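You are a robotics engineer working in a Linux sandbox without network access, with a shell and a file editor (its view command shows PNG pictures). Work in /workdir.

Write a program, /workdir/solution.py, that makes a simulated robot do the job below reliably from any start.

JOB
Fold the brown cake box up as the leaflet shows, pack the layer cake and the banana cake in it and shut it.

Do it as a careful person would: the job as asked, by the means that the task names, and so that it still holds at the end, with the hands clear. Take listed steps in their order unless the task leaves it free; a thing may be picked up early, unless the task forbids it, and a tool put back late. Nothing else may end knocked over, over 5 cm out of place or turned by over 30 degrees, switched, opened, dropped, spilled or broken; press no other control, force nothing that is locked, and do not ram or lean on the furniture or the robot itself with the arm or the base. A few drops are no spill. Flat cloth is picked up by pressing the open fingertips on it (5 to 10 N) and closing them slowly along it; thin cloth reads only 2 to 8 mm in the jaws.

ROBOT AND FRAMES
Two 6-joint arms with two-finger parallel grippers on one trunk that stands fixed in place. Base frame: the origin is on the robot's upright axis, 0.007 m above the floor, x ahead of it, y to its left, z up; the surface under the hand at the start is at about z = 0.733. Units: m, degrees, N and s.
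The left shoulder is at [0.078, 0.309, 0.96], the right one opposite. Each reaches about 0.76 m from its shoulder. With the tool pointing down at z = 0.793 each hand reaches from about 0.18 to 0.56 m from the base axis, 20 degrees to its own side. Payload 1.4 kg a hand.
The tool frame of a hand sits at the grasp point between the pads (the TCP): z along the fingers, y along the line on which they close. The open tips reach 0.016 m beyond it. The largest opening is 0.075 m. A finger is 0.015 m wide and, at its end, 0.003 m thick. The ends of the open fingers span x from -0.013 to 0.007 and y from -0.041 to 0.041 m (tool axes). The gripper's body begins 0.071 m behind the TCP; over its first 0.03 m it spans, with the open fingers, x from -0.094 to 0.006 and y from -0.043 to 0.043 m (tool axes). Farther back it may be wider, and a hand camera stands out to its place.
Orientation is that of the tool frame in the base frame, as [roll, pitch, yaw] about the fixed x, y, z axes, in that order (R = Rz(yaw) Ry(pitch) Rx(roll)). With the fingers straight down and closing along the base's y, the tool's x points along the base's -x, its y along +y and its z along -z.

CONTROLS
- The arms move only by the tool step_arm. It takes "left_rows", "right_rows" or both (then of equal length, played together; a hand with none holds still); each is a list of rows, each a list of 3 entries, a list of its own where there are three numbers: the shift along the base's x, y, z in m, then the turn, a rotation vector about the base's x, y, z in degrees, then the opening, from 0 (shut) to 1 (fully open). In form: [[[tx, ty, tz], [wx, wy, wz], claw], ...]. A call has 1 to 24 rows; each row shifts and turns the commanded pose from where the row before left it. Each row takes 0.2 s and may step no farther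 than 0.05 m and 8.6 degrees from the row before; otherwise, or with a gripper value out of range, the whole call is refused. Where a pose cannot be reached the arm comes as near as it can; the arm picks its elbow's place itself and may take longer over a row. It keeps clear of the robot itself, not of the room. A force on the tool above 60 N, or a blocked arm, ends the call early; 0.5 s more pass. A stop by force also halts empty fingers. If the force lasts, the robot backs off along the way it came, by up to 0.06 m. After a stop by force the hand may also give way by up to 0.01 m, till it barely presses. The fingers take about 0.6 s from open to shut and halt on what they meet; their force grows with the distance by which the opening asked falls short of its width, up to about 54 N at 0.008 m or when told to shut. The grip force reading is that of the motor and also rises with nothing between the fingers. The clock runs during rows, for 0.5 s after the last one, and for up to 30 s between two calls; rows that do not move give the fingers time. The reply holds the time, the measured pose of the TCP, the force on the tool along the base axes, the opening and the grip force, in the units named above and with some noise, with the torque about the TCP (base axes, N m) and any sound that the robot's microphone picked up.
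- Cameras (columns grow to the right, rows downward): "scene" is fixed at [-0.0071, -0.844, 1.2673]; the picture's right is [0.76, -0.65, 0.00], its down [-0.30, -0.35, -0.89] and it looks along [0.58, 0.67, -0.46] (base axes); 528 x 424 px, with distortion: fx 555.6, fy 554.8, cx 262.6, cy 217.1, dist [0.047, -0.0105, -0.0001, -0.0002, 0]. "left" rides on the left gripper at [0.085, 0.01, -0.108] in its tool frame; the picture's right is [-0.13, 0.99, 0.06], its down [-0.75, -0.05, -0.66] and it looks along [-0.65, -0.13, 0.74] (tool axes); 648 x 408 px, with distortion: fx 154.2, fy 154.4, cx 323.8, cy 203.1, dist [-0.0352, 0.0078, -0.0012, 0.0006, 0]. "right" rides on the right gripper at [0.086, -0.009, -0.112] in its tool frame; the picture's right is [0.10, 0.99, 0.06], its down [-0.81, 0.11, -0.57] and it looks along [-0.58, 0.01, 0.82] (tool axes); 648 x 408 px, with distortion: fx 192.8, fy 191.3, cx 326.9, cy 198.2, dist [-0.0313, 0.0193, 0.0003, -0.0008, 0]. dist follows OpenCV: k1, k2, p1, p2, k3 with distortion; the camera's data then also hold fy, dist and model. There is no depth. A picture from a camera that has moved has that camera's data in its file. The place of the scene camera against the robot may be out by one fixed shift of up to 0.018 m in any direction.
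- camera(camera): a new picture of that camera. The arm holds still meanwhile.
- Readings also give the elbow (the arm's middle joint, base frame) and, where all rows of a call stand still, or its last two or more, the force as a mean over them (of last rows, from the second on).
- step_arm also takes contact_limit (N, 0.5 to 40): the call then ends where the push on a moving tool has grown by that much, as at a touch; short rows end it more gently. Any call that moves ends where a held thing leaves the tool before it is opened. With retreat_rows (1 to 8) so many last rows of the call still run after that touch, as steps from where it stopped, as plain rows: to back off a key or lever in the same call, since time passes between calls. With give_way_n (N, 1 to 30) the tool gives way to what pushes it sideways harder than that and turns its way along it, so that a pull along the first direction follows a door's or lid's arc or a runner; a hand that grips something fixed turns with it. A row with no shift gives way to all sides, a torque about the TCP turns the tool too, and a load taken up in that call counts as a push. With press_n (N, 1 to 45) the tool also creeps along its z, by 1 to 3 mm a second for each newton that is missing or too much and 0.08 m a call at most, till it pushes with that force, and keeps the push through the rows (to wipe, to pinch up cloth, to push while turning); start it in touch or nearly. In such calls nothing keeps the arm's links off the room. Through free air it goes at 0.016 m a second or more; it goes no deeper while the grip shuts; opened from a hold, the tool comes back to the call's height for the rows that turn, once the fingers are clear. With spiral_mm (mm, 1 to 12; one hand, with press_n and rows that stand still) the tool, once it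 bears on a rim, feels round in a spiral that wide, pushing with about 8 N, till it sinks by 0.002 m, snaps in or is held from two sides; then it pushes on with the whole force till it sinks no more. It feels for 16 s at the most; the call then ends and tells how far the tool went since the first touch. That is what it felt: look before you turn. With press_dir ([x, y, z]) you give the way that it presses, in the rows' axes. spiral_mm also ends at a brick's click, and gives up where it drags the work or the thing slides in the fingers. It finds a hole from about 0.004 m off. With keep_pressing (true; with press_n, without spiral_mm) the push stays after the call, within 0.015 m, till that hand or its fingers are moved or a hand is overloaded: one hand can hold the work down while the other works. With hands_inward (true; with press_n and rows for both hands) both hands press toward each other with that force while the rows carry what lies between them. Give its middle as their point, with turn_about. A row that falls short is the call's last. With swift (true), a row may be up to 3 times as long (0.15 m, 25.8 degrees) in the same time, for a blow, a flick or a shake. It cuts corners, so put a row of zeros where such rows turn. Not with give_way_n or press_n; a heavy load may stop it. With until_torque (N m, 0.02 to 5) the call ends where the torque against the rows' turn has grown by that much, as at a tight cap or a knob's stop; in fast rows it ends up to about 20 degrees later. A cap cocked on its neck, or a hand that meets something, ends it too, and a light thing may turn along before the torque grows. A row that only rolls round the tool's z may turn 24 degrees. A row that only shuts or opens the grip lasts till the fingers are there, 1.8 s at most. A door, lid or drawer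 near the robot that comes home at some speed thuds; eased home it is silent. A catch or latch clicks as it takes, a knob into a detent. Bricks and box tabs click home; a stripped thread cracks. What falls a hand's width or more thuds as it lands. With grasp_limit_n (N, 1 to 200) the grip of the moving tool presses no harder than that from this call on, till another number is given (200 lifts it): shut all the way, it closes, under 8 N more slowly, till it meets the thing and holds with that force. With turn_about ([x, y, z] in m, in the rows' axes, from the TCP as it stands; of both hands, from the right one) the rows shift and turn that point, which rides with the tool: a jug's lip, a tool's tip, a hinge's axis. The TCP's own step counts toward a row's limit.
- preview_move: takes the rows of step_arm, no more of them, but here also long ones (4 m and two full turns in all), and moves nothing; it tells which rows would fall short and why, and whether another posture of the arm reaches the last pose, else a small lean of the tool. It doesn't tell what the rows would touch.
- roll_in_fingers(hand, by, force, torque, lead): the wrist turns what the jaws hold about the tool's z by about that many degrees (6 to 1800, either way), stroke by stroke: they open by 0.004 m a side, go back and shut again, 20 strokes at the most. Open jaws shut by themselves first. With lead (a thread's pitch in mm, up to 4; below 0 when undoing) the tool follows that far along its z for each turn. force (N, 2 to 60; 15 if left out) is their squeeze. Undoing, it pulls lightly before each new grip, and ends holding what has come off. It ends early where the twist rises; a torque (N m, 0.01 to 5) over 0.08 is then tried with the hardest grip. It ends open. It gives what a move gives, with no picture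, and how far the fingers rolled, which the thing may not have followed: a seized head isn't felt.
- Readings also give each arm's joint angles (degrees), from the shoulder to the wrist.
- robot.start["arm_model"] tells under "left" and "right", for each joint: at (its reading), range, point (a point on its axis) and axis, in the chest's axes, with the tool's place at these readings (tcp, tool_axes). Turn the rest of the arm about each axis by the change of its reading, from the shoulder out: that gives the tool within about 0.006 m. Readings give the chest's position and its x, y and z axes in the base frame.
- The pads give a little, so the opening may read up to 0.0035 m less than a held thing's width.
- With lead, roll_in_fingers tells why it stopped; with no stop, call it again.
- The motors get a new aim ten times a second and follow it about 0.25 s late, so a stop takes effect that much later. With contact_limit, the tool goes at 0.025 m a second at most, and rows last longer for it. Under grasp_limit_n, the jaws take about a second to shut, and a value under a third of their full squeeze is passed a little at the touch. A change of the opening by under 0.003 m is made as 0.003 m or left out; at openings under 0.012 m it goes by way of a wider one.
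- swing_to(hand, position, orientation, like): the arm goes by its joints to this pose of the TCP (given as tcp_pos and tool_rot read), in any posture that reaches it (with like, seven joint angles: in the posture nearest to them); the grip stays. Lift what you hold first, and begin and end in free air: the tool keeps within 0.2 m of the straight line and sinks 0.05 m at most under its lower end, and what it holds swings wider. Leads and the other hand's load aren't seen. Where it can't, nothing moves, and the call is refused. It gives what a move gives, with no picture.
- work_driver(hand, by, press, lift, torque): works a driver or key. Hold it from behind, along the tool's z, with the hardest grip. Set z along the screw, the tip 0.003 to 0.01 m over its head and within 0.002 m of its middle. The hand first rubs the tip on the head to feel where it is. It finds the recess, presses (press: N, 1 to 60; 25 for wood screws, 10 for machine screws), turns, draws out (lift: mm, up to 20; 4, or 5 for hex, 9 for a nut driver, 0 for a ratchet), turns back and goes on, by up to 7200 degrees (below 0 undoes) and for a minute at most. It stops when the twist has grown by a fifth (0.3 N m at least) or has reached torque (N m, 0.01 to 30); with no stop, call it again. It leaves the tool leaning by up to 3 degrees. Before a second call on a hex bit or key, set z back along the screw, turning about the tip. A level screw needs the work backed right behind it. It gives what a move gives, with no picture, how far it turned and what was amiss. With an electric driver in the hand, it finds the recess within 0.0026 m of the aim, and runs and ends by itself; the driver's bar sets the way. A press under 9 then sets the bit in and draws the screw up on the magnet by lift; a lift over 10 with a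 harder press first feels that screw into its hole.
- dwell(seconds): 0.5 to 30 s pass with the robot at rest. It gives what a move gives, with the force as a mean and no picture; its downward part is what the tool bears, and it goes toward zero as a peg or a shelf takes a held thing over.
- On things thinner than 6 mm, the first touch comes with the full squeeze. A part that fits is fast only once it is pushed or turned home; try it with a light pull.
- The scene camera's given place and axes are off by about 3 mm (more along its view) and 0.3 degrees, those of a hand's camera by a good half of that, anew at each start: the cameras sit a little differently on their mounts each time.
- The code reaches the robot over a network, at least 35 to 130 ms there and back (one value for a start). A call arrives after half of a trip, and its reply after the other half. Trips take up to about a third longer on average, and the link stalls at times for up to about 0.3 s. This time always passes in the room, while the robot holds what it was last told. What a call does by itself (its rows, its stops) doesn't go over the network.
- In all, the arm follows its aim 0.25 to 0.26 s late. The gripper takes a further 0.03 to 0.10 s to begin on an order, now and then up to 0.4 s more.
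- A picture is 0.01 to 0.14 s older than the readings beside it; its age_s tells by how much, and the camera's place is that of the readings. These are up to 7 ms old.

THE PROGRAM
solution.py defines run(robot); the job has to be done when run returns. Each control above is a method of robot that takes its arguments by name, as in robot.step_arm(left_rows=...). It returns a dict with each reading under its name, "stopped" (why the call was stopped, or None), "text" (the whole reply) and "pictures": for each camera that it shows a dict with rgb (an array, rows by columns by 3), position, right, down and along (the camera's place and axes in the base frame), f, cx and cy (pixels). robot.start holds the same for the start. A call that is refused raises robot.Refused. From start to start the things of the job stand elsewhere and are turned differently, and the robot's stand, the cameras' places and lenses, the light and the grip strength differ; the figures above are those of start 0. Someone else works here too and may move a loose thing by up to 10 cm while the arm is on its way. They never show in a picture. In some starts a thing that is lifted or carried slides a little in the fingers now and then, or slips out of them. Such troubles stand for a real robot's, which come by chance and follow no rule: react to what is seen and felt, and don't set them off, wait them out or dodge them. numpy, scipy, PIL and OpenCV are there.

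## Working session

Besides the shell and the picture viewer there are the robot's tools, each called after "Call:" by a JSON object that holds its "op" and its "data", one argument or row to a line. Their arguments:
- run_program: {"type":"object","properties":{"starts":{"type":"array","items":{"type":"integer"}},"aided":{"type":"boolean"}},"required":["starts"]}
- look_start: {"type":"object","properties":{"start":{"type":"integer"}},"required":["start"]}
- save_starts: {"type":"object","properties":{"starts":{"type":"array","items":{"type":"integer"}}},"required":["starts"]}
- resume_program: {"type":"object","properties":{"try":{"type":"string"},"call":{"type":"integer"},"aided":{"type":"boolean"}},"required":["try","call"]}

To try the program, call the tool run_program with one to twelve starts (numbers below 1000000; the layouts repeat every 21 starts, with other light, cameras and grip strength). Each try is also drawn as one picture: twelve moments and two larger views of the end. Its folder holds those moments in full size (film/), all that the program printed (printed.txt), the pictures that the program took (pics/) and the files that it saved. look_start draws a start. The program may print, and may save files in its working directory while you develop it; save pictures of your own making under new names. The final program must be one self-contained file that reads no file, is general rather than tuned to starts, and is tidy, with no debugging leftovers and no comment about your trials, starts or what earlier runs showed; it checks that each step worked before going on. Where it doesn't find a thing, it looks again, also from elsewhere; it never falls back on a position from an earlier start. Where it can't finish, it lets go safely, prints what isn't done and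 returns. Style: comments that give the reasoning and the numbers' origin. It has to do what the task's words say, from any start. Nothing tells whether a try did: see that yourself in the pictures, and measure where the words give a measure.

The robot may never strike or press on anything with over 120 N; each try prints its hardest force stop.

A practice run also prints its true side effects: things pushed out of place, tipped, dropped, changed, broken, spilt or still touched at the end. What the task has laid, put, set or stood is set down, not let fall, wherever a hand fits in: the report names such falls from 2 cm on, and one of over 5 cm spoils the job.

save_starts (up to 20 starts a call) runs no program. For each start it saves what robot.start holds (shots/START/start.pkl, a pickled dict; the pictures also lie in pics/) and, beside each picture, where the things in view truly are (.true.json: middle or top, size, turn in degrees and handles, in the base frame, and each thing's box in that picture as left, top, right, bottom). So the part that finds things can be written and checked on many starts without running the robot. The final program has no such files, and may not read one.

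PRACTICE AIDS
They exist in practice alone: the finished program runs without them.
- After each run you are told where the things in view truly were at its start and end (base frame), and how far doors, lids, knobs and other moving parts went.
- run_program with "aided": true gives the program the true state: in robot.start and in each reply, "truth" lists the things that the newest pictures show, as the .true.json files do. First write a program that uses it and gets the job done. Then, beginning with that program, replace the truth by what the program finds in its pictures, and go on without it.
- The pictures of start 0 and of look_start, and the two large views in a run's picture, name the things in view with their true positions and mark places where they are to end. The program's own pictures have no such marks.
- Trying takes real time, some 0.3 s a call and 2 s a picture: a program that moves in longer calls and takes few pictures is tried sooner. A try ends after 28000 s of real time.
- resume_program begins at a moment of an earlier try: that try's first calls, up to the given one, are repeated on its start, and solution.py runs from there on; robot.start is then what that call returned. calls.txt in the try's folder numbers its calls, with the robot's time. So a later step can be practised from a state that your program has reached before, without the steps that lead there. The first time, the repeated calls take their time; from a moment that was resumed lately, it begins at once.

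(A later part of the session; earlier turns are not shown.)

Call:
{"op": "run_program", "data": {
  "starts": [6,14,15,16,17,18,19,20,22,23,25,26],
  "aided": true
}}

```text
start 6: the program ran to its end; ended at 414 s after 295 calls; force stops 0; side effects: none; picture: runs/077_start6/film.png
truly, at the start (base frame, m): brown cake box middle [0.479, -0.088, 0.739], turned -129.0 degrees; layer cake middle [0.589, 0.227, 0.754], turned 149.0 degrees; brown cake box inside top [0.48, -0.089, 0.741], turned -129.0 degrees; banana cake middle [0.517, 0.452, 0.754], turned -24.0 degrees; brown cake box right back ear middle [0.487, -0.247, 0.739], turned to 0.0 degrees (shut 90.0, open 0.0); brown cake box right lid wing middle [0.577, -0.307, 0.739], turned to 0.0 degrees (shut 90.0, open 0.0); brown cake box right side middle [0.404, -0.179, 0.739], turned to 0.0 degrees (shut 90.0, open 0.0); brown cake box right front ear middle [0.321, -0.111, 0.739], turned to -0.0 degrees (shut 90.0, open 0.0); brown cake box back wall middle [0.562, -0.157, 0.739], turned to -0.0 degrees (shut 90.0, open 0.0); brown cake box lid middle [0.642, -0.222, 0.739], turned to 0.0 degrees (shut 90.0, open 0.0)
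truly, at the end (base frame, m): brown cake box middle [0.434, -0.229, 0.739], turned -180.0 degrees; layer cake middle [0.614, 0.163, 0.754], turned 154.0 degrees; brown cake box inside top [0.434, -0.23, 0.741], turned -180.0 degrees; banana cake middle [0.517, 0.452, 0.754], turned -24.0 degrees; brown cake box right back ear middle [0.328, -0.336, 0.761], turned to 0.3 degrees (shut 90.0, open 0.0); brown cake box right lid wing middle [0.327, -0.443, 0.739], turned to 0.2 degrees (shut 90.0, open 0.0); brown cake box lid middle [0.435, -0.44, 0.739], turned to 0.1 degrees (shut 90.0, open 0.0); brown cake box back wall middle [0.435, -0.337, 0.739], turned to -0.1 degrees (shut 90.0, open 0.0); brown cake box lid flap middle [0.435, -0.538, 0.739], turned to 0.0 degrees (shut 90.0, open 0.0); brown cake box right side middle [0.328, -0.229, 0.761], turned to 54.6 degrees (shut 90.0, open 0.0); brown cake box left lid wing middle [0.542, -0.443, 0.739], turned to 0.2 degrees (shut 90.0, open 0.0); brown cake box left back ear middle [0.553, -0.336, 0.74], turned to 0.7 degrees (shut 90.0, open 0.0); brown cake box right front ear middle [0.328, -0.121, 0.761], turned to -0.0 degrees (shut 90.0, open 0.0); brown cake box left side middle [0.553, -0.229, 0.739], turned to 0.5 degrees (shut 90.0, open 0.0); brown cake box front wall middle [0.434, -0.12, 0.739], turned to 0.0 degrees (shut 90.0, open 0.0); brown cake box wall top middle [0.434, -0.09, 0.739], turned to 0.0 degrees (shut 90.0, open 0.0)
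truly, parts that move: brown cake box right back ear turns from 90 (shut) to 0 (open) degrees: 0 at the start, 0 to 0.3 on the way, 0.3 at the end; brown cake box right lid wing turns from 90 (shut) to 0 (open) degrees: 0 at the start, 0 to 0.2 on the way, 0.2 at the end; brown cake box right side turns from 90 (shut) to 0 (open) degrees: 0 at the start, 0 to 95.6 on the way, 54.6 at the end; brown cake box right front ear turns from 90 (shut) to 0 (open) degrees: -0 at the start, -0 to -0 on the way, -0 at the end; brown cake box back wall turns from 90 (shut) to 0 (open) degrees: -0 at the start, -0.2 to 2.2 on the way, -0.1 at the end; brown cake box lid turns from 90 (shut) to 0 (open) degrees: 0 at the start, 0 to 0.7 on the way, 0.1 at the end; brown cake box front wall turns from 90 (shut) to 0 (open) degrees: -0 at the start, -0.1 to 0.1 on the way, 0 at the end; brown cake box wall top turns from 90 (shut) to 0 (open) degrees: -0 at the start, -0 to -0 on the way, 0 at the end
Stopped, because the box does not slide into reach. Not done: fold up the sides, fold in the ears, roll and lock the front wall, fold the wings and the flap, raise the back wall and the lid, pack the layer cake, pack the banana cake, shut the box

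start 14: the program ran to its end; ended at 1364 s after 926 calls; force stops 0; side effects: none; picture: runs/077_start14/film.png
truly, at the start (base frame, m): brown cake box middle [0.421, -0.283, 0.743], turned 138.0 degrees; layer cake middle [0.476, -0.013, 0.758], turned -19.0 degrees; brown cake box inside top [0.42, -0.284, 0.744], turned 138.0 degrees; banana cake middle [0.69, 0.215, 0.758], turned 175.0 degrees; brown cake box right side middle [0.334, -0.203, 0.743], turned to 0.0 degrees (shut 90.0, open 0.0); brown cake box right back ear middle [0.261, -0.283, 0.743], turned to 0.0 degrees (shut 90.0, open 0.0); brown cake box back wall middle [0.348, -0.363, 0.743], turned to -0.0 degrees (shut 90.0, open 0.0); brown cake box right front ear middle [0.406, -0.124, 0.743], turned to -0.0 degrees (shut 90.0, open 0.0); brown cake box front wall middle [0.494, -0.203, 0.743], turned to -0.0 degrees (shut 90.0, open 0.0); brown cake box right lid wing middle [0.197, -0.369, 0.743], turned to 0.0 degrees (shut 90.0, open 0.0); brown cake box wall top middle [0.514, -0.18, 0.743], turned to -0.0 degrees (shut 90.0, open 0.0); brown cake box lid middle [0.279, -0.439, 0.743], turned to -0.0 degrees (shut 90.0, open 0.0); brown cake box inner wall middle [0.534, -0.159, 0.743], turned to -0.0 degrees (shut 90.0, open 0.0); brown cake box left side middle [0.508, -0.362, 0.743], turned to -0.0 degrees (shut 90.0, open 0.0); brown cake box left back ear middle [0.436, -0.442, 0.743], turned to 0.0 degrees (shut 90.0, open 0.0); brown cake box left front ear middle [0.581, -0.282, 0.743], turned to -0.0 degrees (shut 90.0, open 0.0)
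truly, at the end (base frame, m): brown cake box middle [0.469, -0.002, 0.743], turned 180.0 degrees; layer cake middle [0.463, -0.038, 0.761], turned 0.0 degrees; brown cake box inside top [0.469, -0.003, 0.744], turned 180.0 degrees; banana cake middle [0.464, 0.026, 0.761], turned 179.0 degrees; brown cake box wall top middle [0.469, 0.077, 0.796], turned to 82.5 degrees (shut 90.0, open 0.0); brown cake box front wall middle [0.469, 0.08, 0.769], turned to 89.5 degrees (shut 90.0, open 0.0); brown cake box inner wall middle [0.469, 0.073, 0.771], turned to 96.7 degrees (shut 90.0, open 0.0); brown cake box lid flap middle [0.469, 0.069, 0.771], turned to 86.5 degrees (shut 90.0, open 0.0); brown cake box right side middle [0.377, -0.001, 0.769], turned to 89.8 degrees (shut 90.0, open 0.0); brown cake box right lid wing middle [0.383, -0.005, 0.774], turned to 94.9 degrees (shut 90.0, open 0.0); brown cake box right back ear middle [0.406, -0.08, 0.769], turned to 89.5 degrees (shut 90.0, open 0.0); brown cake box lid middle [0.469, -0.009, 0.794], turned to 93.3 degrees (shut 90.0, open 0.0); brown cake box back wall middle [0.468, -0.084, 0.769], turned to 87.8 degrees (shut 90.0, open 0.0); brown cake box left back ear middle [0.531, -0.081, 0.77], turned to 89.5 degrees (shut 90.0, open 0.0); brown cake box left lid wing middle [0.552, -0.006, 0.774], turned to 100.7 degrees (shut 90.0, open 0.0); brown cake box left side middle [0.56, -0.002, 0.769], turned to 89.5 degrees (shut 90.0, open 0.0)
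truly, parts that move: brown cake box right side turns from 90 (shut) to 0 (open) degrees: 0 at the start, 0 to 147.7 on the way, 89.8 at the end; brown cake box right back ear turns from 90 (shut) to 0 (open) degrees: 0 at the start, -31.9 to 153.1 on the way, 89.5 at the end; brown cake box back wall turns from 90 (shut) to 0 (open) degrees: -0 at the start, -0.5 to 90.5 on the way, 87.8 at the end; brown cake box right front ear turns from 90 (shut) to 0 (open) degrees: -0 at the start, -31.9 to 147.8 on the way, 89.6 at the end; brown cake box front wall turns from 90 (shut) to 0 (open) degrees: -0 at the start, -0.7 to 90.5 on the way, 89.5 at the end; brown cake box right lid wing turns from 90 (shut) to 0 (open) degrees: 0 at the start, 0 to 159.9 on the way, 94.9 at the end; brown cake box wall top turns from 90 (shut) to 0 (open) degrees: -0 at the start, -0.1 to 98.2 on the way, 82.5 at the end; brown cake box lid turns from 90 (shut) to 0 (open) degrees: -0 at the start, -0.1 to 93.3 on the way, 93.3 at the end
The box is folded, packed and shut.

start 15: the program ran to its end; ended at 1302 s after 870 calls; force stops 0; side effects: none; picture: runs/077_start15/film.png
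truly, at the start (base frame, m): brown cake box middle [0.448, -0.247, 0.738], turned 169.0 degrees; layer cake middle [0.416, 0.007, 0.751], turned 146.0 degrees; brown cake box inside top [0.448, -0.249, 0.739], turned 169.0 degrees; banana cake middle [0.531, 0.154, 0.751], turned -179.0 degrees; brown cake box right lid wing middle [0.301, -0.436, 0.738], turned to 0.0 degrees (shut 90.0, open 0.0); brown cake box lid flap middle [0.387, -0.55, 0.738], turned to 0.0 degrees (shut 90.0, open 0.0); brown cake box lid middle [0.407, -0.454, 0.738], turned to 0.0 degrees (shut 90.0, open 0.0); brown cake box right back ear middle [0.311, -0.329, 0.738], turned to 0.0 degrees (shut 90.0, open 0.0); brown cake box back wall middle [0.427, -0.353, 0.738], turned to -0.0 degrees (shut 90.0, open 0.0); brown cake box left lid wing middle [0.511, -0.479, 0.738], turned to 0.0 degrees (shut 90.0, open 0.0); brown cake box right side middle [0.333, -0.223, 0.738], turned to 0.0 degrees (shut 90.0, open 0.0); brown cake box left back ear middle [0.543, -0.376, 0.738], turned to 0.0 degrees (shut 90.0, open 0.0)
truly, at the end (base frame, m): brown cake box middle [0.462, 0.003, 0.738], turned 177.0 degrees; layer cake middle [0.46, -0.033, 0.754], turned 177.0 degrees; brown cake box inside top [0.462, 0.001, 0.739], turned 177.0 degrees; banana cake middle [0.466, 0.031, 0.754], turned 177.0 degrees; brown cake box wall top middle [0.466, 0.081, 0.791], turned to 80.3 degrees (shut 90.0, open 0.0); brown cake box front wall middle [0.466, 0.084, 0.764], turned to 89.5 degrees (shut 90.0, open 0.0); brown cake box inner wall middle [0.466, 0.077, 0.766], turned to 98.8 degrees (shut 90.0, open 0.0); brown cake box lid flap middle [0.466, 0.073, 0.764], turned to 85.8 degrees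 (shut 90.0, open 0.0); brown cake box right side middle [0.371, 0.007, 0.764], turned to 89.7 degrees (shut 90.0, open 0.0); brown cake box right lid wing middle [0.378, 0.002, 0.768], turned to 97.1 degrees (shut 90.0, open 0.0); brown cake box right back ear middle [0.396, -0.073, 0.764], turned to 89.5 degrees (shut 90.0, open 0.0); brown cake box lid middle [0.462, -0.004, 0.788], turned to 94.0 degrees (shut 90.0, open 0.0); brown cake box back wall middle [0.458, -0.08, 0.764], turned to 87.8 degrees (shut 90.0, open 0.0); brown cake box left back ear middle [0.521, -0.079, 0.765], turned to 89.5 degrees (shut 90.0, open 0.0); brown cake box left lid wing middle [0.546, -0.006, 0.768], turned to 99.0 degrees (shut 90.0, open 0.0); brown cake box left side middle [0.554, -0.002, 0.764], turned to 89.6 degrees (shut 90.0, open 0.0)
truly, parts that move: brown cake box right lid wing turns from 90 (shut) to 0 (open) degrees: 0 at the start, 0 to 163.3 on the way, 97.1 at the end; brown cake box lid flap turns from 90 (shut) to 0 (open) degrees: 0 at the start, 0 to 117.3 on the way, 85.8 at the end; brown cake box lid turns from 90 (shut) to 0 (open) degrees: 0 at the start, -0.2 to 94 on the way, 94 at the end; brown cake box right back ear turns from 90 (shut) to 0 (open) degrees: 0 at the start, -27.3 to 153.5 on the way, 89.5 at the end; brown cake box back wall turns from 90 (shut) to 0 (open) degrees: -0 at the start, -1.4 to 90.5 on the way, 87.8 at the end; brown cake box left lid wing turns from 90 (shut) to 0 (open) degrees: 0 at the start, 0 to 166.5 on the way, 99 at the end; brown cake box right side turns from 90 (shut) to 0 (open) degrees: 0 at the start, 0 to 146 on the way, 89.7 at the end; brown cake box left back ear turns from 90 (shut) to 0 (open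) degrees: 0 at the start, -27.8 to 148.9 on the way, 89.5 at the end
The box is folded, packed and shut.

start 16: the program ran to its end; ended at 1623 s after 1079 calls; force stops 0; side effects: order banana cake broken; picture: runs/077_start16/film.png
truly, at the start (base frame, m): brown cake box middle [0.391, -0.223, 0.749], turned 170.0 degrees; layer cake middle [0.436, 0.025, 0.763], turned -148.0 degrees; brown cake box inside top [0.391, -0.225, 0.751], turned 170.0 degrees; banana cake middle [0.639, 0.1, 0.763], turned -103.0 degrees; brown cake box right side middle [0.275, -0.202, 0.749], turned to -0.0 degrees (shut 90.0, open 0.0); brown cake box right back ear middle [0.256, -0.308, 0.749], turned to 0.0 degrees (shut 90.0, open 0.0); brown cake box back wall middle [0.372, -0.33, 0.749], turned to -0.0 degrees (shut 90.0, open 0.0); brown cake box right front ear middle [0.294, -0.096, 0.749], turned to -0.0 degrees (shut 90.0, open 0.0); brown cake box front wall middle [0.41, -0.116, 0.749], turned to -0.0 degrees (shut 90.0, open 0.0); brown cake box wall top middle [0.416, -0.087, 0.749], turned to -0.0 degrees (shut 90.0, open 0.0); brown cake box left side middle [0.508, -0.244, 0.749], turned to 0.0 degrees (shut 90.0, open 0.0); brown cake box inner wall middle [0.421, -0.058, 0.749], turned to -0.0 degrees (shut 90.0, open 0.0); brown cake box right lid wing middle [0.248, -0.415, 0.749], turned to 0.0 degrees (shut 90.0, open 0.0); brown cake box left back ear middle [0.489, -0.35, 0.749], turned to 0.0 degrees (shut 90.0, open 0.0); brown cake box lid middle [0.354, -0.431, 0.749], turned to 0.0 degrees (shut 90.0, open 0.0); brown cake box left front ear middle [0.526, -0.138, 0.749], turned to -0.0 degrees (shut 90.0, open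 0.0)
truly, at the end (base frame, m): brown cake box middle [0.446, 0.009, 0.749], turned -178.0 degrees; layer cake middle [0.442, -0.026, 0.766], turned -178.0 degrees; brown cake box inside top [0.446, 0.007, 0.751], turned -178.0 degrees; banana cake middle [0.446, 0.031, 0.766], turned 1.0 degrees; brown cake box wall top middle [0.444, 0.087, 0.803], turned to 83.7 degrees (shut 90.0, open 0.0); brown cake box front wall middle [0.444, 0.09, 0.776], turned to 89.5 degrees (shut 90.0, open 0.0); brown cake box lid flap middle [0.444, 0.079, 0.787], turned to 89.4 degrees (shut 90.0, open 0.0); brown cake box inner wall middle [0.444, 0.083, 0.777], turned to 95.5 degrees (shut 90.0, open 0.0); brown cake box right side middle [0.355, 0.006, 0.776], turned to 89.3 degrees (shut 90.0, open 0.0); brown cake box right lid wing middle [0.362, 0.003, 0.785], turned to 96.9 degrees (shut 90.0, open 0.0); brown cake box right back ear middle [0.386, -0.071, 0.776], turned to 89.4 degrees (shut 90.0, open 0.0); brown cake box lid middle [0.447, 0.001, 0.806], turned to 89.9 degrees (shut 90.0, open 0.0); brown cake box back wall middle [0.449, -0.074, 0.776], turned to 87.5 degrees (shut 90.0, open 0.0); brown cake box left lid wing middle [0.53, 0.008, 0.786], turned to 100.9 degrees (shut 90.0, open 0.0); brown cake box left back ear middle [0.511, -0.068, 0.776], turned to 89.4 degrees (shut 90.0, open 0.0); brown cake box left side middle [0.538, 0.011, 0.776], turned to 89.3 degrees (shut 90.0, open 0.0)
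truly, parts that move: brown cake box right side turns from 90 (shut) to 0 (open) degrees: -0 at the start, -0 to 142.4 on the way, 89.3 at the end; brown cake box right back ear turns from 90 (shut) to 0 (open) degrees: 0 at the start, -17.5 to 153.6 on the way, 89.4 at the end; brown cake box back wall turns from 90 (shut) to 0 (open) degrees: -0 at the start, -1.1 to 90.5 on the way, 87.5 at the end; brown cake box right front ear turns from 90 (shut) to 0 (open) degrees: -0 at the start, -17.5 to 148.9 on the way, 89.6 at the end; brown cake box front wall turns from 90 (shut) to 0 (open) degrees: -0 at the start, -1.5 to 90.7 on the way, 89.5 at the end; brown cake box wall top turns from 90 (shut) to 0 (open) degrees: -0 at the start, -0.1 to 98.9 on the way, 83.7 at the end; brown cake box left side turns from 90 (shut) to 0 (open) degrees: 0 at the start, 0 to 147.6 on the way, 89.3 at the end; brown cake box inner wall turns from 90 (shut) to 0 (open) degrees: -0 at the start, -0 to 104.5 on the way, 95.5 at the end
The box is folded, packed and shut.

start 17: the program ran to its end; ended at 2157 s after 1456 calls; force stops 0; side effects: order banana cake broken; picture: runs/077_start17/film.png
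truly, at the start (base frame, m): brown cake box middle [0.459, -0.213, 0.735], turned -160.0 degrees; layer cake middle [0.483, 0.11, 0.748], turned 89.0 degrees; brown cake box inside top [0.46, -0.215, 0.736], turned -160.0 degrees; banana cake middle [0.686, 0.274, 0.748], turned -34.0 degrees; brown cake box right front ear middle [0.311, -0.153, 0.735], turned to -0.0 degrees (shut 90.0, open 0.0); brown cake box wall top middle [0.412, -0.084, 0.735], turned to -0.0 degrees (shut 90.0, open 0.0); brown cake box front wall middle [0.422, -0.112, 0.735], turned to -0.0 degrees (shut 90.0, open 0.0); brown cake box right side middle [0.348, -0.254, 0.735], turned to 0.0 degrees (shut 90.0, open 0.0); brown cake box inner wall middle [0.402, -0.056, 0.735], turned to -0.0 degrees (shut 90.0, open 0.0); brown cake box right back ear middle [0.385, -0.355, 0.735], turned to 0.0 degrees (shut 90.0, open 0.0); brown cake box left front ear middle [0.533, -0.072, 0.735], turned to -0.0 degrees (shut 90.0, open 0.0); brown cake box back wall middle [0.496, -0.315, 0.735], turned to -0.0 degrees (shut 90.0, open 0.0); brown cake box left side middle [0.57, -0.173, 0.735], turned to 0.0 degrees (shut 90.0, open 0.0); brown cake box left back ear middle [0.607, -0.274, 0.735], turned to 0.0 degrees (shut 90.0, open 0.0); brown cake box right lid wing middle [0.431, -0.452, 0.735], turned to 0.0 degrees (shut 90.0, open 0.0)
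truly, at the end (base frame, m): brown cake box middle [0.469, -0.004, 0.735], turned 180.0 degrees; layer cake middle [0.471, -0.038, 0.751], turned 180.0 degrees; banana cake middle [0.663, 0.008, 0.748], turned -54.0 degrees; brown cake box lid flap middle [0.468, -0.226, 0.898], turned to 66.3 degrees (shut 90.0, open 0.0); brown cake box right lid wing middle [0.383, -0.168, 0.84], turned to 95.0 degrees (shut 90.0, open 0.0); brown cake box lid middle [0.468, -0.18, 0.824], turned to 5.4 degrees (shut 90.0, open 0.0); brown cake box wall top middle [0.469, 0.074, 0.789], turned to 80.4 degrees (shut 90.0, open 0.0); brown cake box front wall middle [0.469, 0.078, 0.762], turned to 89.5 degrees (shut 90.0, open 0.0); brown cake box inner wall middle [0.469, 0.07, 0.763], turned to 98.7 degrees (shut 90.0, open 0.0); brown cake box left lid wing middle [0.551, -0.169, 0.84], turned to 102.0 degrees (shut 90.0, open 0.0); brown cake box right side middle [0.378, -0.004, 0.762], turned to 90.1 degrees (shut 90.0, open 0.0); brown cake box right back ear middle [0.407, -0.082, 0.761], turned to 90.0 degrees (shut 90.0, open 0.0); brown cake box back wall middle [0.469, -0.106, 0.752], turned to 40.0 degrees (shut 90.0, open 0.0); brown cake box left back ear middle [0.531, -0.083, 0.762], turned to 88.7 degrees (shut 90.0, open 0.0); brown cake box left side middle [0.561, -0.005, 0.762], turned to 89.4 degrees (shut 90.0, open 0.0)
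truly, parts that move: brown cake box right front ear turns from 90 (shut) to 0 (open) degrees: -0 at the start, -27.4 to 148.8 on the way, 89.6 at the end; brown cake box wall top turns from 90 (shut) to 0 (open) degrees: -0 at the start, -0.1 to 98 on the way, 80.4 at the end; brown cake box front wall turns from 90 (shut) to 0 (open) degrees: -0 at the start, -0.8 to 90.5 on the way, 89.5 at the end; brown cake box right side turns from 90 (shut) to 0 (open) degrees: 0 at the start, 0 to 146 on the way, 90.1 at the end; brown cake box inner wall turns from 90 (shut) to 0 (open) degrees: -0 at the start, -0 to 109.1 on the way, 98.7 at the end; brown cake box right back ear turns from 90 (shut) to 0 (open) degrees: 0 at the start, -27.4 to 153.2 on the way, 90 at the end; brown cake box left front ear turns from 90 (shut) to 0 (open) degrees: -0 at the start, -27.8 to 143.8 on the way, 89.6 at the end; brown cake box back wall turns from 90 (shut) to 0 (open) degrees: -0 at the start, -1.3 to 41 on the way, 40 at the end
Stopped, because the banana cake does not get into the box. Not done: pack the banana cake, shut the box

start 18: the program ran to its end; ended at 1356 s after 918 calls; force stops 0; side effects: none; picture: runs/077_start18/film.png
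truly, at the start (base frame, m): brown cake box middle [0.482, -0.217, 0.748], turned -156.0 degrees; layer cake middle [0.657, 0.047, 0.762], turned -26.0 degrees; brown cake box inside top [0.483, -0.219, 0.749], turned -156.0 degrees; banana cake middle [0.5, 0.139, 0.762], turned -86.0 degrees; brown cake box right front ear middle [0.33, -0.168, 0.748], turned to -0.0 degrees (shut 90.0, open 0.0); brown cake box right side middle [0.375, -0.266, 0.748], turned to 0.0 degrees (shut 90.0, open 0.0); brown cake box front wall middle [0.437, -0.119, 0.748], turned to -0.0 degrees (shut 90.0, open 0.0); brown cake box wall top middle [0.425, -0.092, 0.748], turned to -0.0 degrees (shut 90.0, open 0.0); brown cake box right back ear middle [0.419, -0.364, 0.748], turned to 0.0 degrees (shut 90.0, open 0.0); brown cake box inner wall middle [0.413, -0.065, 0.748], turned to -0.0 degrees (shut 90.0, open 0.0); brown cake box back wall middle [0.527, -0.316, 0.748], turned to -0.0 degrees (shut 90.0, open 0.0); brown cake box left front ear middle [0.545, -0.071, 0.748], turned to -0.0 degrees (shut 90.0, open 0.0); brown cake box left side middle [0.59, -0.168, 0.748], turned to 0.0 degrees (shut 90.0, open 0.0); brown cake box right lid wing middle [0.473, -0.457, 0.748], turned to 0.0 degrees (shut 90.0, open 0.0); brown cake box lid middle [0.57, -0.41, 0.748], turned to 0.0 degrees (shut 90.0, open 0.0); brown cake box left back ear middle [0.634, -0.266, 0.748], turned to 0.0 degrees (shut 90.0, open 0.0)
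truly, at the end (base frame, m): brown cake box middle [0.451, -0.004, 0.748], turned 180.0 degrees; layer cake middle [0.45, -0.041, 0.765], turned 0.0 degrees; brown cake box inside top [0.451, -0.006, 0.749], turned 180.0 degrees; banana cake middle [0.453, 0.025, 0.765], turned -1.0 degrees; brown cake box wall top middle [0.451, 0.074, 0.801], turned to 82.7 degrees (shut 90.0, open 0.0); brown cake box front wall middle [0.451, 0.077, 0.774], turned to 89.5 degrees (shut 90.0, open 0.0); brown cake box inner wall middle [0.451, 0.07, 0.775], turned to 96.5 degrees (shut 90.0, open 0.0); brown cake box lid flap middle [0.451, 0.066, 0.777], turned to 86.8 degrees (shut 90.0, open 0.0); brown cake box right back ear middle [0.388, -0.083, 0.774], turned to 89.5 degrees (shut 90.0, open 0.0); brown cake box right side middle [0.359, -0.004, 0.774], turned to 89.6 degrees (shut 90.0, open 0.0); brown cake box right lid wing middle [0.367, -0.008, 0.78], turned to 99.4 degrees (shut 90.0, open 0.0); brown cake box back wall middle [0.451, -0.087, 0.774], turned to 87.7 degrees (shut 90.0, open 0.0); brown cake box lid middle [0.451, -0.011, 0.8], turned to 93.0 degrees (shut 90.0, open 0.0); brown cake box left back ear middle [0.513, -0.083, 0.774], turned to 89.5 degrees (shut 90.0, open 0.0); brown cake box left lid wing middle [0.534, -0.008, 0.78], turned to 101.5 degrees (shut 90.0, open 0.0); brown cake box left side middle [0.542, -0.004, 0.774], turned to 89.9 degrees (shut 90.0, open 0.0)
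truly, parts that move: brown cake box right front ear turns from 90 (shut) to 0 (open) degrees: -0 at the start, -19.6 to 148.4 on the way, 89.6 at the end; brown cake box right side turns from 90 (shut) to 0 (open) degrees: 0 at the start, 0 to 143.2 on the way, 89.6 at the end; brown cake box front wall turns from 90 (shut) to 0 (open) degrees: -0 at the start, -1.9 to 90.6 on the way, 89.5 at the end; brown cake box wall top turns from 90 (shut) to 0 (open) degrees: -0 at the start, -0 to 99.1 on the way, 82.7 at the end; brown cake box right back ear turns from 90 (shut) to 0 (open) degrees: 0 at the start, -19.6 to 153.3 on the way, 89.5 at the end; brown cake box inner wall turns from 90 (shut) to 0 (open) degrees: -0 at the start, -0 to 109.4 on the way, 96.5 at the end; brown cake box back wall turns from 90 (shut) to 0 (open) degrees: -0 at the start, -1.3 to 90.5 on the way, 87.7 at the end; brown cake box left front ear turns from 90 (shut) to 0 (open) degrees: -0 at the start, -39.6 to 148.6 on the way, 89.6 at the end
The box is folded, packed and shut.

start 19: the program ran to its end; ended at 1377 s after 953 calls; force stops 0; side effects: order banana cake broken; picture: runs/077_start19/film.png
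truly, at the start (base frame, m): brown cake box middle [0.424, -0.349, 0.748], turned -170.0 degrees; layer cake middle [0.49, -0.06, 0.763], turned 20.0 degrees; brown cake box inside top [0.425, -0.351, 0.749], turned -170.0 degrees; banana cake middle [0.473, 0.077, 0.763], turned 67.0 degrees; brown cake box right side middle [0.308, -0.37, 0.748], turned to 0.0 degrees (shut 90.0, open 0.0); brown cake box right front ear middle [0.289, -0.264, 0.748], turned to -0.0 degrees (shut 90.0, open 0.0); brown cake box front wall middle [0.405, -0.242, 0.748], turned to -0.0 degrees (shut 90.0, open 0.0); brown cake box right back ear middle [0.327, -0.476, 0.748], turned to 0.0 degrees (shut 90.0, open 0.0); brown cake box wall top middle [0.4, -0.213, 0.748], turned to -0.0 degrees (shut 90.0, open 0.0); brown cake box inner wall middle [0.395, -0.184, 0.748], turned to -0.0 degrees (shut 90.0, open 0.0); brown cake box back wall middle [0.443, -0.456, 0.748], turned to -0.0 degrees (shut 90.0, open 0.0); brown cake box right lid wing middle [0.357, -0.579, 0.748], turned to 0.0 degrees (shut 90.0, open 0.0); brown cake box left side middle [0.541, -0.328, 0.748], turned to 0.0 degrees (shut 90.0, open 0.0); brown cake box left front ear middle [0.521, -0.222, 0.748], turned to -0.0 degrees (shut 90.0, open 0.0); brown cake box lid middle [0.462, -0.557, 0.748], turned to 0.0 degrees (shut 90.0, open 0.0); brown cake box left back ear middle [0.559, -0.434, 0.748], turned to 0.0 degrees (shut 90.0, open 0.0)
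truly, at the end (base frame, m): brown cake box middle [0.472, 0.004, 0.748], turned 178.0 degrees; layer cake middle [0.466, -0.033, 0.766], turned -2.0 degrees; brown cake box inside top [0.472, 0.003, 0.749], turned 178.0 degrees; banana cake middle [0.471, 0.031, 0.766], turned 178.0 degrees; brown cake box wall top middle [0.475, 0.083, 0.802], turned to 81.6 degrees (shut 90.0, open 0.0); brown cake box front wall middle [0.475, 0.086, 0.775], turned to 89.5 degrees (shut 90.0, open 0.0); brown cake box inner wall middle [0.475, 0.079, 0.776], turned to 97.5 degrees (shut 90.0, open 0.0); brown cake box lid flap middle [0.475, 0.074, 0.784], turned to 88.8 degrees (shut 90.0, open 0.0); brown cake box right side middle [0.38, 0.008, 0.775], turned to 89.7 degrees (shut 90.0, open 0.0); brown cake box right lid wing middle [0.387, 0.004, 0.783], turned to 97.2 degrees (shut 90.0, open 0.0); brown cake box lid middle [0.472, -0.003, 0.803], turned to 90.6 degrees (shut 90.0, open 0.0); brown cake box right back ear middle [0.407, -0.072, 0.775], turned to 89.5 degrees (shut 90.0, open 0.0); brown cake box back wall middle [0.469, -0.078, 0.775], turned to 87.5 degrees (shut 90.0, open 0.0); brown cake box left lid wing middle [0.555, -0.002, 0.783], turned to 100.9 degrees (shut 90.0, open 0.0); brown cake box left back ear middle [0.532, -0.076, 0.775], turned to 89.4 degrees (shut 90.0, open 0.0); brown cake box left side middle [0.564, 0.001, 0.775], turned to 89.4 degrees (shut 90.0, open 0.0)
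truly, parts that move: brown cake box right side turns from 90 (shut) to 0 (open) degrees: 0 at the start, 0 to 146.5 on the way, 89.7 at the end; brown cake box right front ear turns from 90 (shut) to 0 (open) degrees: -0 at the start, -27.9 to 148.4 on the way, 89.6 at the end; brown cake box front wall turns from 90 (shut) to 0 (open) degrees: -0 at the start, -0.1 to 90.5 on the way, 89.5 at the end; brown cake box right back ear turns from 90 (shut) to 0 (open) degrees: 0 at the start, -27.9 to 152.8 on the way, 89.5 at the end; brown cake box wall top turns from 90 (shut) to 0 (open) degrees: -0 at the start, -0.1 to 97.9 on the way, 81.6 at the end; brown cake box inner wall turns from 90 (shut) to 0 (open) degrees: -0 at the start, -0 to 108 on the way, 97.5 at the end; brown cake box back wall turns from 90 (shut) to 0 (open) degrees: -0 at the start, -4.7 to 90.5 on the way, 87.5 at the end; brown cake box right lid wing turns from 90 (shut) to 0 (open) degrees: 0 at the start, 0 to 163.1 on the way, 97.2 at the end
The box is folded, packed and shut.

start 20: the program ran to its end; ended at 1406 s after 949 calls; force stops 0; side effects: none; picture: runs/077_start20/film.png
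truly, at the start (base frame, m): brown cake box middle [0.463, -0.15, 0.733], turned -179.0 degrees; layer cake middle [0.386, 0.078, 0.747], turned -159.0 degrees; brown cake box inside top [0.463, -0.151, 0.735], turned -179.0 degrees; banana cake middle [0.63, 0.113, 0.747], turned 172.0 degrees; brown cake box right back ear middle [0.346, -0.258, 0.733], turned to 0.0 degrees (shut 90.0, open 0.0); brown cake box back wall middle [0.464, -0.258, 0.733], turned to -0.0 degrees (shut 90.0, open 0.0); brown cake box right side middle [0.345, -0.151, 0.733], turned to 0.0 degrees (shut 90.0, open 0.0); brown cake box right lid wing middle [0.357, -0.365, 0.733], turned to 0.0 degrees (shut 90.0, open 0.0); brown cake box lid middle [0.465, -0.361, 0.733], turned to 0.0 degrees (shut 90.0, open 0.0); brown cake box right front ear middle [0.344, -0.043, 0.733], turned to -0.0 degrees (shut 90.0, open 0.0); brown cake box left back ear middle [0.582, -0.256, 0.733], turned to 0.0 degrees (shut 90.0, open 0.0); brown cake box front wall middle [0.462, -0.041, 0.733], turned to -0.0 degrees (shut 90.0, open 0.0); brown cake box left side middle [0.581, -0.149, 0.733], turned to 0.0 degrees (shut 90.0, open 0.0); brown cake box left lid wing middle [0.572, -0.363, 0.733], turned to 0.0 degrees (shut 90.0, open 0.0); brown cake box wall top middle [0.462, -0.012, 0.733], turned to -0.0 degrees (shut 90.0, open 0.0); brown cake box lid flap middle [0.466, -0.459, 0.733], turned to 0.0 degrees (shut 90.0, open 0.0)
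truly, at the end (base frame, m): brown cake box middle [0.465, -0.006, 0.733], turned 179.0 degrees; layer cake middle [0.468, -0.041, 0.75], turned -180.0 degrees; brown cake box inside top [0.465, -0.007, 0.735], turned 179.0 degrees; banana cake middle [0.469, 0.024, 0.75], turned 179.0 degrees; brown cake box wall top middle [0.466, 0.073, 0.787], turned to 82.0 degrees (shut 90.0, open 0.0); brown cake box front wall middle [0.466, 0.076, 0.76], turned to 89.5 degrees (shut 90.0, open 0.0); brown cake box inner wall middle [0.466, 0.069, 0.761], turned to 97.2 degrees (shut 90.0, open 0.0); brown cake box lid flap middle [0.466, 0.065, 0.758], turned to 87.3 degrees (shut 90.0, open 0.0); brown cake box right side middle [0.374, -0.005, 0.76], turned to 89.5 degrees (shut 90.0, open 0.0); brown cake box right lid wing middle [0.38, -0.008, 0.762], turned to 95.1 degrees (shut 90.0, open 0.0); brown cake box right back ear middle [0.402, -0.083, 0.76], turned to 89.6 degrees (shut 90.0, open 0.0); brown cake box lid middle [0.465, -0.011, 0.783], turned to 92.8 degrees (shut 90.0, open 0.0); brown cake box back wall middle [0.465, -0.087, 0.76], turned to 89.7 degrees (shut 90.0, open 0.0); brown cake box left back ear middle [0.527, -0.085, 0.76], turned to 89.6 degrees (shut 90.0, open 0.0); brown cake box left lid wing middle [0.549, -0.009, 0.763], turned to 100.5 degrees (shut 90.0, open 0.0); brown cake box left side middle [0.557, -0.007, 0.76], turned to 89.5 degrees (shut 90.0, open 0.0)
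truly, parts that move: brown cake box right back ear turns from 90 (shut) to 0 (open) degrees: 0 at the start, -21.6 to 153.3 on the way, 89.6 at the end; brown cake box back wall turns from 90 (shut) to 0 (open) degrees: -0 at the start, -0.9 to 90.5 on the way, 89.7 at the end; brown cake box right side turns from 90 (shut) to 0 (open) degrees: 0 at the start, 0 to 143.9 on the way, 89.5 at the end; brown cake box right lid wing turns from 90 (shut) to 0 (open) degrees: 0 at the start, 0 to 161.1 on the way, 95.1 at the end; brown cake box lid turns from 90 (shut) to 0 (open) degrees: 0 at the start, -0.2 to 92.8 on the way, 92.8 at the end; brown cake box right front ear turns from 90 (shut) to 0 (open) degrees: -0 at the start, -21.6 to 148.4 on the way, 89.6 at the end; brown cake box left back ear turns from 90 (shut) to 0 (open) degrees: 0 at the start, -27.8 to 148.2 on the way, 89.6 at the end; brown cake box front wall turns from 90 (shut) to 0 (open) degrees: -0 at the start, -1.7 to 90.5 on the way, 89.5 at the end
The box is folded, packed and shut.

start 22: the program ran to its end; ended at 1366 s after 894 calls; force stops 0; side effects: none; picture: runs/077_start22/film.png
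truly, at the start (base frame, m): brown cake box middle [0.454, -0.124, 0.749], turned -154.0 degrees; layer cake middle [0.576, 0.234, 0.764], turned 128.0 degrees; brown cake box inside top [0.455, -0.125, 0.751], turned -154.0 degrees; banana cake middle [0.528, 0.093, 0.764], turned 178.0 degrees; brown cake box right lid wing middle [0.453, -0.364, 0.749], turned to 0.0 degrees (shut 90.0, open 0.0); brown cake box right back ear middle [0.396, -0.273, 0.749], turned to 0.0 degrees (shut 90.0, open 0.0); brown cake box right side middle [0.348, -0.176, 0.749], turned to 0.0 degrees (shut 90.0, open 0.0); brown cake box lid middle [0.548, -0.313, 0.749], turned to 0.0 degrees (shut 90.0, open 0.0); brown cake box lid flap middle [0.591, -0.402, 0.749], turned to 0.0 degrees (shut 90.0, open 0.0); brown cake box back wall middle [0.502, -0.221, 0.749], turned to -0.0 degrees (shut 90.0, open 0.0); brown cake box right front ear middle [0.301, -0.08, 0.749], turned to -0.0 degrees (shut 90.0, open 0.0)
truly, at the end (base frame, m): brown cake box middle [0.461, -0.002, 0.749], turned 180.0 degrees; layer cake middle [0.456, -0.036, 0.767], turned -179.0 degrees; brown cake box inside top [0.461, -0.004, 0.751], turned 180.0 degrees; banana cake middle [0.461, 0.029, 0.767], turned -180.0 degrees; brown cake box wall top middle [0.461, 0.076, 0.803], turned to 82.0 degrees (shut 90.0, open 0.0); brown cake box front wall middle [0.461, 0.08, 0.776], turned to 89.5 degrees (shut 90.0, open 0.0); brown cake box inner wall middle [0.461, 0.073, 0.777], turned to 97.2 degrees (shut 90.0, open 0.0); brown cake box lid flap middle [0.461, 0.068, 0.779], turned to 87.2 degrees (shut 90.0, open 0.0); brown cake box right side middle [0.37, -0.002, 0.776], turned to 90.1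 degrees (shut 90.0, open 0.0); brown cake box right lid wing middle [0.376, -0.005, 0.781], turned to 95.6 degrees (shut 90.0, open 0.0); brown cake box right back ear middle [0.399, -0.08, 0.776], turned to 89.5 degrees (shut 90.0, open 0.0); brown cake box back wall middle [0.461, -0.085, 0.776], turned to 87.7 degrees (shut 90.0, open 0.0); brown cake box lid middle [0.461, -0.009, 0.802], turned to 92.6 degrees (shut 90.0, open 0.0); brown cake box left back ear middle [0.523, -0.081, 0.776], turned to 89.5 degrees (shut 90.0, open 0.0); brown cake box left lid wing middle [0.544, -0.006, 0.782], turned to 101.1 degrees (shut 90.0, open 0.0); brown cake box left side middle [0.553, -0.002, 0.776], turned to 89.5 degrees (shut 90.0, open 0.0)
truly, parts that move: brown cake box right lid wing turns from 90 (shut) to 0 (open) degrees: 0 at the start, 0 to 161.2 on the way, 95.6 at the end; brown cake box right back ear turns from 90 (shut) to 0 (open) degrees: 0 at the start, -45.6 to 152.3 on the way, 89.5 at the end; brown cake box right side turns from 90 (shut) to 0 (open) degrees: 0 at the start, 0 to 151 on the way, 90.1 at the end; brown cake box lid turns from 90 (shut) to 0 (open) degrees: 0 at the start, -0.9 to 92.6 on the way, 92.6 at the end; brown cake box lid flap turns from 90 (shut) to 0 (open) degrees: 0 at the start, 0 to 117.2 on the way, 87.2 at the end; brown cake box back wall turns from 90 (shut) to 0 (open) degrees: -0 at the start, -1.6 to 90.5 on the way, 87.7 at the end; brown cake box right front ear turns from 90 (shut) to 0 (open) degrees: -0 at the start, -45.7 to 148.7 on the way, 89.6 at the end; brown cake box left lid wing turns from 90 (shut) to 0 (open) degrees: 0 at the start, 0 to 169.6 on the way, 101.1 at the end
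The box is folded, packed and shut.

start 23: the program ran to its end; ended at 1602 s after 1091 calls; force stops 0; side effects: order layer cake broken; order banana cake broken; picture: runs/077_start23/film.png
truly, at the start (base frame, m): brown cake box middle [0.519, -0.135, 0.742], turned 161.0 degrees; layer cake middle [0.713, 0.225, 0.757], turned -137.0 degrees; brown cake box inside top [0.518, -0.137, 0.744], turned 161.0 degrees; banana cake middle [0.48, 0.166, 0.757], turned -134.0 degrees; brown cake box lid flap middle [0.417, -0.428, 0.742], turned to 0.0 degrees (shut 90.0, open 0.0); brown cake box right lid wing middle [0.347, -0.302, 0.742], turned to 0.0 degrees (shut 90.0, open 0.0); brown cake box lid middle [0.449, -0.335, 0.742], turned to 0.0 degrees (shut 90.0, open 0.0); brown cake box right back ear middle [0.372, -0.198, 0.742], turned to 0.0 degrees (shut 90.0, open 0.0); brown cake box left lid wing middle [0.55, -0.373, 0.742], turned to 0.0 degrees (shut 90.0, open 0.0); brown cake box back wall middle [0.483, -0.237, 0.742], turned to -0.0 degrees (shut 90.0, open 0.0)
truly, at the end (base frame, m): brown cake box middle [0.457, 0.002, 0.742], turned -180.0 degrees; layer cake middle [0.455, -0.033, 0.76], turned -180.0 degrees; brown cake box inside top [0.457, 0.001, 0.744], turned -180.0 degrees; banana cake middle [0.461, 0.033, 0.76], turned -179.0 degrees; brown cake box wall top middle [0.457, 0.081, 0.796], turned to 80.9 degrees (shut 90.0, open 0.0); brown cake box front wall middle [0.457, 0.084, 0.769], turned to 89.5 degrees (shut 90.0, open 0.0); brown cake box inner wall middle [0.457, 0.077, 0.77], turned to 98.2 degrees (shut 90.0, open 0.0); brown cake box lid flap middle [0.457, 0.074, 0.773],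 turned to 90.4 degrees (shut 90.0, open 0.0); brown cake box right lid wing middle [0.373, 0.0, 0.775], turned to 97.3 degrees (shut 90.0, open 0.0); brown cake box right side middle [0.366, 0.002, 0.769], turned to 90.4 degrees (shut 90.0, open 0.0); brown cake box lid middle [0.457, -0.002, 0.795], turned to 89.8 degrees (shut 90.0, open 0.0); brown cake box right back ear middle [0.396, -0.076, 0.769], turned to 90.0 degrees (shut 90.0, open 0.0); brown cake box back wall middle [0.458, -0.079, 0.769], turned to 90.3 degrees (shut 90.0, open 0.0); brown cake box left lid wing middle [0.541, 0.002, 0.775], turned to 98.9 degrees (shut 90.0, open 0.0); brown cake box left back ear middle [0.52, -0.075, 0.769], turned to 89.8 degrees (shut 90.0, open 0.0); brown cake box left side middle [0.549, 0.003, 0.769], turned to 89.2 degrees (shut 90.0, open 0.0)
truly, parts that move: brown cake box lid flap turns from 90 (shut) to 0 (open) degrees: 0 at the start, 0 to 117.5 on the way, 90.4 at the end; brown cake box right lid wing turns from 90 (shut) to 0 (open) degrees: 0 at the start, 0 to 165.9 on the way, 97.3 at the end; brown cake box lid turns from 90 (shut) to 0 (open) degrees: 0 at the start, -0.8 to 89.8 on the way, 89.8 at the end; brown cake box right back ear turns from 90 (shut) to 0 (open) degrees: 0 at the start, -42.2 to 153.6 on the way, 90 at the end; brown cake box left lid wing turns from 90 (shut) to 0 (open) degrees: 0 at the start, 0 to 169.2 on the way, 98.9 at the end; brown cake box back wall turns from 90 (shut) to 0 (open) degrees: -0 at the start, -1.1 to 90.5 on the way, 90.3 at the end; brown cake box left back ear turns from 90 (shut) to 0 (open) degrees: 0 at the start, -27.8 to 149.2 on the way, 89.8 at the end; brown cake box right side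 turns from 90 (shut) to 0 (open) degrees: -0 at the start, -0 to 150.1 on the way, 90.4 at the end
The box is folded, packed and shut.

start 25: the program ran to its end; ended at 1321 s after 877 calls; force stops 0; side effects: none; picture: runs/077_start25/film.png
truly, at the start (base frame, m): brown cake box middle [0.497, -0.177, 0.749], turned 174.0 degrees; layer cake middle [0.594, 0.111, 0.763], turned -118.0 degrees; brown cake box inside top [0.497, -0.178, 0.75], turned 174.0 degrees; banana cake middle [0.424, 0.081, 0.763], turned 56.0 degrees; brown cake box right side middle [0.38, -0.165, 0.749], turned to 0.0 degrees (shut 90.0, open 0.0); brown cake box right front ear middle [0.39, -0.058, 0.749], turned to -0.0 degrees (shut 90.0, open 0.0); brown cake box right back ear middle [0.369, -0.272, 0.749], turned to 0.0 degrees (shut 90.0, open 0.0); brown cake box inner wall middle [0.514, -0.01, 0.749], turned to -0.0 degrees (shut 90.0, open 0.0); brown cake box front wall middle [0.508, -0.069, 0.749], turned to -0.0 degrees (shut 90.0, open 0.0); brown cake box wall top middle [0.511, -0.039, 0.749], turned to -0.0 degrees (shut 90.0, open 0.0); brown cake box back wall middle [0.487, -0.284, 0.749], turned to -0.0 degrees (shut 90.0, open 0.0); brown cake box right lid wing middle [0.369, -0.38, 0.749], turned to 0.0 degrees (shut 90.0, open 0.0); brown cake box lid middle [0.477, -0.387, 0.749], turned to 0.0 degrees (shut 90.0, open 0.0); brown cake box left side middle [0.615, -0.188, 0.749], turned to 0.0 degrees (shut 90.0, open 0.0); brown cake box left front ear middle [0.625, -0.081, 0.749], turned to -0.0 degrees (shut 90.0, open 0.0); brown cake box left back ear middle [0.604, -0.295, 0.749], turned to 0.0 degrees (shut 90.0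, open 0.0)
truly, at the end (base frame, m): brown cake box middle [0.457, 0.009, 0.749], turned 180.0 degrees; layer cake middle [0.454, -0.026, 0.766], turned 180.0 degrees; brown cake box inside top [0.457, 0.007, 0.75], turned 180.0 degrees; banana cake middle [0.459, 0.037, 0.766], turned -180.0 degrees; brown cake box wall top middle [0.457, 0.087, 0.802], turned to 82.1 degrees (shut 90.0, open 0.0); brown cake box front wall middle [0.457, 0.091, 0.775], turned to 89.5 degrees (shut 90.0, open 0.0); brown cake box inner wall middle [0.457, 0.084, 0.777], turned to 97.1 degrees (shut 90.0, open 0.0); brown cake box lid flap middle [0.457, 0.079, 0.778], turned to 86.7 degrees (shut 90.0, open 0.0); brown cake box right side middle [0.365, 0.009, 0.775], turned to 89.5 degrees (shut 90.0, open 0.0); brown cake box right lid wing middle [0.372, 0.005, 0.78], turned to 96.4 degrees (shut 90.0, open 0.0); brown cake box right back ear middle [0.394, -0.069, 0.776], turned to 89.6 degrees (shut 90.0, open 0.0); brown cake box lid middle [0.457, 0.002, 0.801], turned to 93.1 degrees (shut 90.0, open 0.0); brown cake box back wall middle [0.456, -0.074, 0.775], turned to 87.7 degrees (shut 90.0, open 0.0); brown cake box left back ear middle [0.519, -0.07, 0.776], turned to 89.5 degrees (shut 90.0, open 0.0); brown cake box left lid wing middle [0.54, 0.005, 0.781], turned to 101.5 degrees (shut 90.0, open 0.0); brown cake box left side middle [0.548, 0.009, 0.775], turned to 89.5 degrees (shut 90.0, open 0.0)
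truly, parts that move: brown cake box right side turns from 90 (shut) to 0 (open) degrees: 0 at the start, 0 to 142.2 on the way, 89.5 at the end; brown cake box right front ear turns from 90 (shut) to 0 (open) degrees: -0 at the start, -16.8 to 148.7 on the way, 89.6 at the end; brown cake box right back ear turns from 90 (shut) to 0 (open) degrees: 0 at the start, -16.8 to 153.3 on the way, 89.6 at the end; brown cake box inner wall turns from 90 (shut) to 0 (open) degrees: -0 at the start, -0 to 109.9 on the way, 97.1 at the end; brown cake box front wall turns from 90 (shut) to 0 (open) degrees: -0 at the start, -2.9 to 90.6 on the way, 89.5 at the end; brown cake box wall top turns from 90 (shut) to 0 (open) degrees: -0 at the start, -0.1 to 97.8 on the way, 82.1 at the end; brown cake box back wall turns from 90 (shut) to 0 (open) degrees: -0 at the start, -0.9 to 90.5 on the way, 87.7 at the end; brown cake box right lid wing turns from 90 (shut) to 0 (open) degrees: 0 at the start, 0 to 161.7 on the way, 96.4 at the end
The box is folded, packed and shut.

start 26: the program ran to its end; ended at 1472 s after 980 calls; force stops 0; side effects: none; picture: runs/077_start26/film.png
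truly, at the start (base frame, m): brown cake box middle [0.488, -0.129, 0.746], turned 174.0 degrees; layer cake middle [0.45, 0.303, 0.759], turned 161.0 degrees; brown cake box inside top [0.487, -0.131, 0.747], turned 174.0 degrees; banana cake middle [0.654, 0.12, 0.759], turned 58.0 degrees; brown cake box right lid wing middle [0.36, -0.332, 0.746], turned to 0.0 degrees (shut 90.0, open 0.0); brown cake box lid flap middle [0.457, -0.437, 0.746], turned to 0.0 degrees (shut 90.0, open 0.0); brown cake box lid middle [0.467, -0.339, 0.746], turned to 0.0 degrees (shut 90.0, open 0.0); brown cake box right back ear middle [0.36, -0.224, 0.746], turned to 0.0 degrees (shut 90.0, open 0.0); brown cake box back wall middle [0.477, -0.237, 0.746], turned to -0.0 degrees (shut 90.0, open 0.0); brown cake box left lid wing middle [0.573, -0.353, 0.746], turned to 0.0 degrees (shut 90.0, open 0.0); brown cake box right side middle [0.37, -0.117, 0.746], turned to 0.0 degrees (shut 90.0, open 0.0); brown cake box left back ear middle [0.594, -0.248, 0.746], turned to 0.0 degrees (shut 90.0, open 0.0)
truly, at the end (base frame, m): brown cake box middle [0.47, -0.006, 0.746], turned 179.0 degrees; layer cake middle [0.47, -0.04, 0.762], turned 178.0 degrees; brown cake box inside top [0.47, -0.008, 0.747], turned 179.0 degrees; banana cake middle [0.473, 0.023, 0.762], turned -2.0 degrees; brown cake box wall top middle [0.472, 0.072, 0.799], turned to 81.1 degrees (shut 90.0, open 0.0); brown cake box front wall middle [0.472, 0.075, 0.772], turned to 89.5 degrees (shut 90.0, open 0.0); brown cake box inner wall middle [0.472, 0.068, 0.774], turned to 98.0 degrees (shut 90.0, open 0.0); brown cake box lid flap middle [0.472, 0.064, 0.773], turned to 87.7 degrees (shut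 90.0, open 0.0); brown cake box right side middle [0.378, -0.004, 0.772], turned to 89.4 degrees (shut 90.0, open 0.0); brown cake box right back ear middle [0.405, -0.083, 0.773], turned to 89.6 degrees (shut 90.0, open 0.0); brown cake box right lid wing middle [0.385, -0.007, 0.776], turned to 96.2 degrees (shut 90.0, open 0.0); brown cake box back wall middle [0.468, -0.088, 0.772], turned to 89.1 degrees (shut 90.0, open 0.0); brown cake box lid middle [0.47, -0.012, 0.797], turned to 92.4 degrees (shut 90.0, open 0.0); brown cake box left back ear middle [0.53, -0.086, 0.772], turned to 90.2 degrees (shut 90.0, open 0.0); brown cake box left lid wing middle [0.553, -0.012, 0.776], turned to 99.7 degrees (shut 90.0, open 0.0); brown cake box left side middle [0.562, -0.009, 0.772], turned to 89.4 degrees (shut 90.0, open 0.0)
truly, parts that move: brown cake box right lid wing turns from 90 (shut) to 0 (open) degrees: 0 at the start, 0 to 162.4 on the way, 96.2 at the end; brown cake box lid flap turns from 90 (shut) to 0 (open) degrees: 0 at the start, 0 to 117.2 on the way, 87.7 at the end; brown cake box lid turns from 90 (shut) to 0 (open) degrees: 0 at the start, -0.4 to 92.4 on the way, 92.4 at the end; brown cake box right back ear turns from 90 (shut) to 0 (open) degrees: 0 at the start, -19.9 to 153.5 on the way, 89.6 at the end; brown cake box back wall turns from 90 (shut) to 0 (open) degrees: -0 at the start, -0.9 to 90.5 on the way, 89.1 at the end; brown cake box left lid wing turns from 90 (shut) to 0 (open) degrees: 0 at the start, 0 to 169.3 on the way, 99.7 at the end; brown cake box right side turns from 90 (shut) to 0 (open) degrees: 0 at the start, 0 to 143.4 on the way, 89.4 at the end; brown cake box left back ear turns from 90 (shut) to 0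 (open) degrees: 0 at the start, -27.8 to 145.8 on the way, 90.2 at the end
The box is folded, packed and shut.
```

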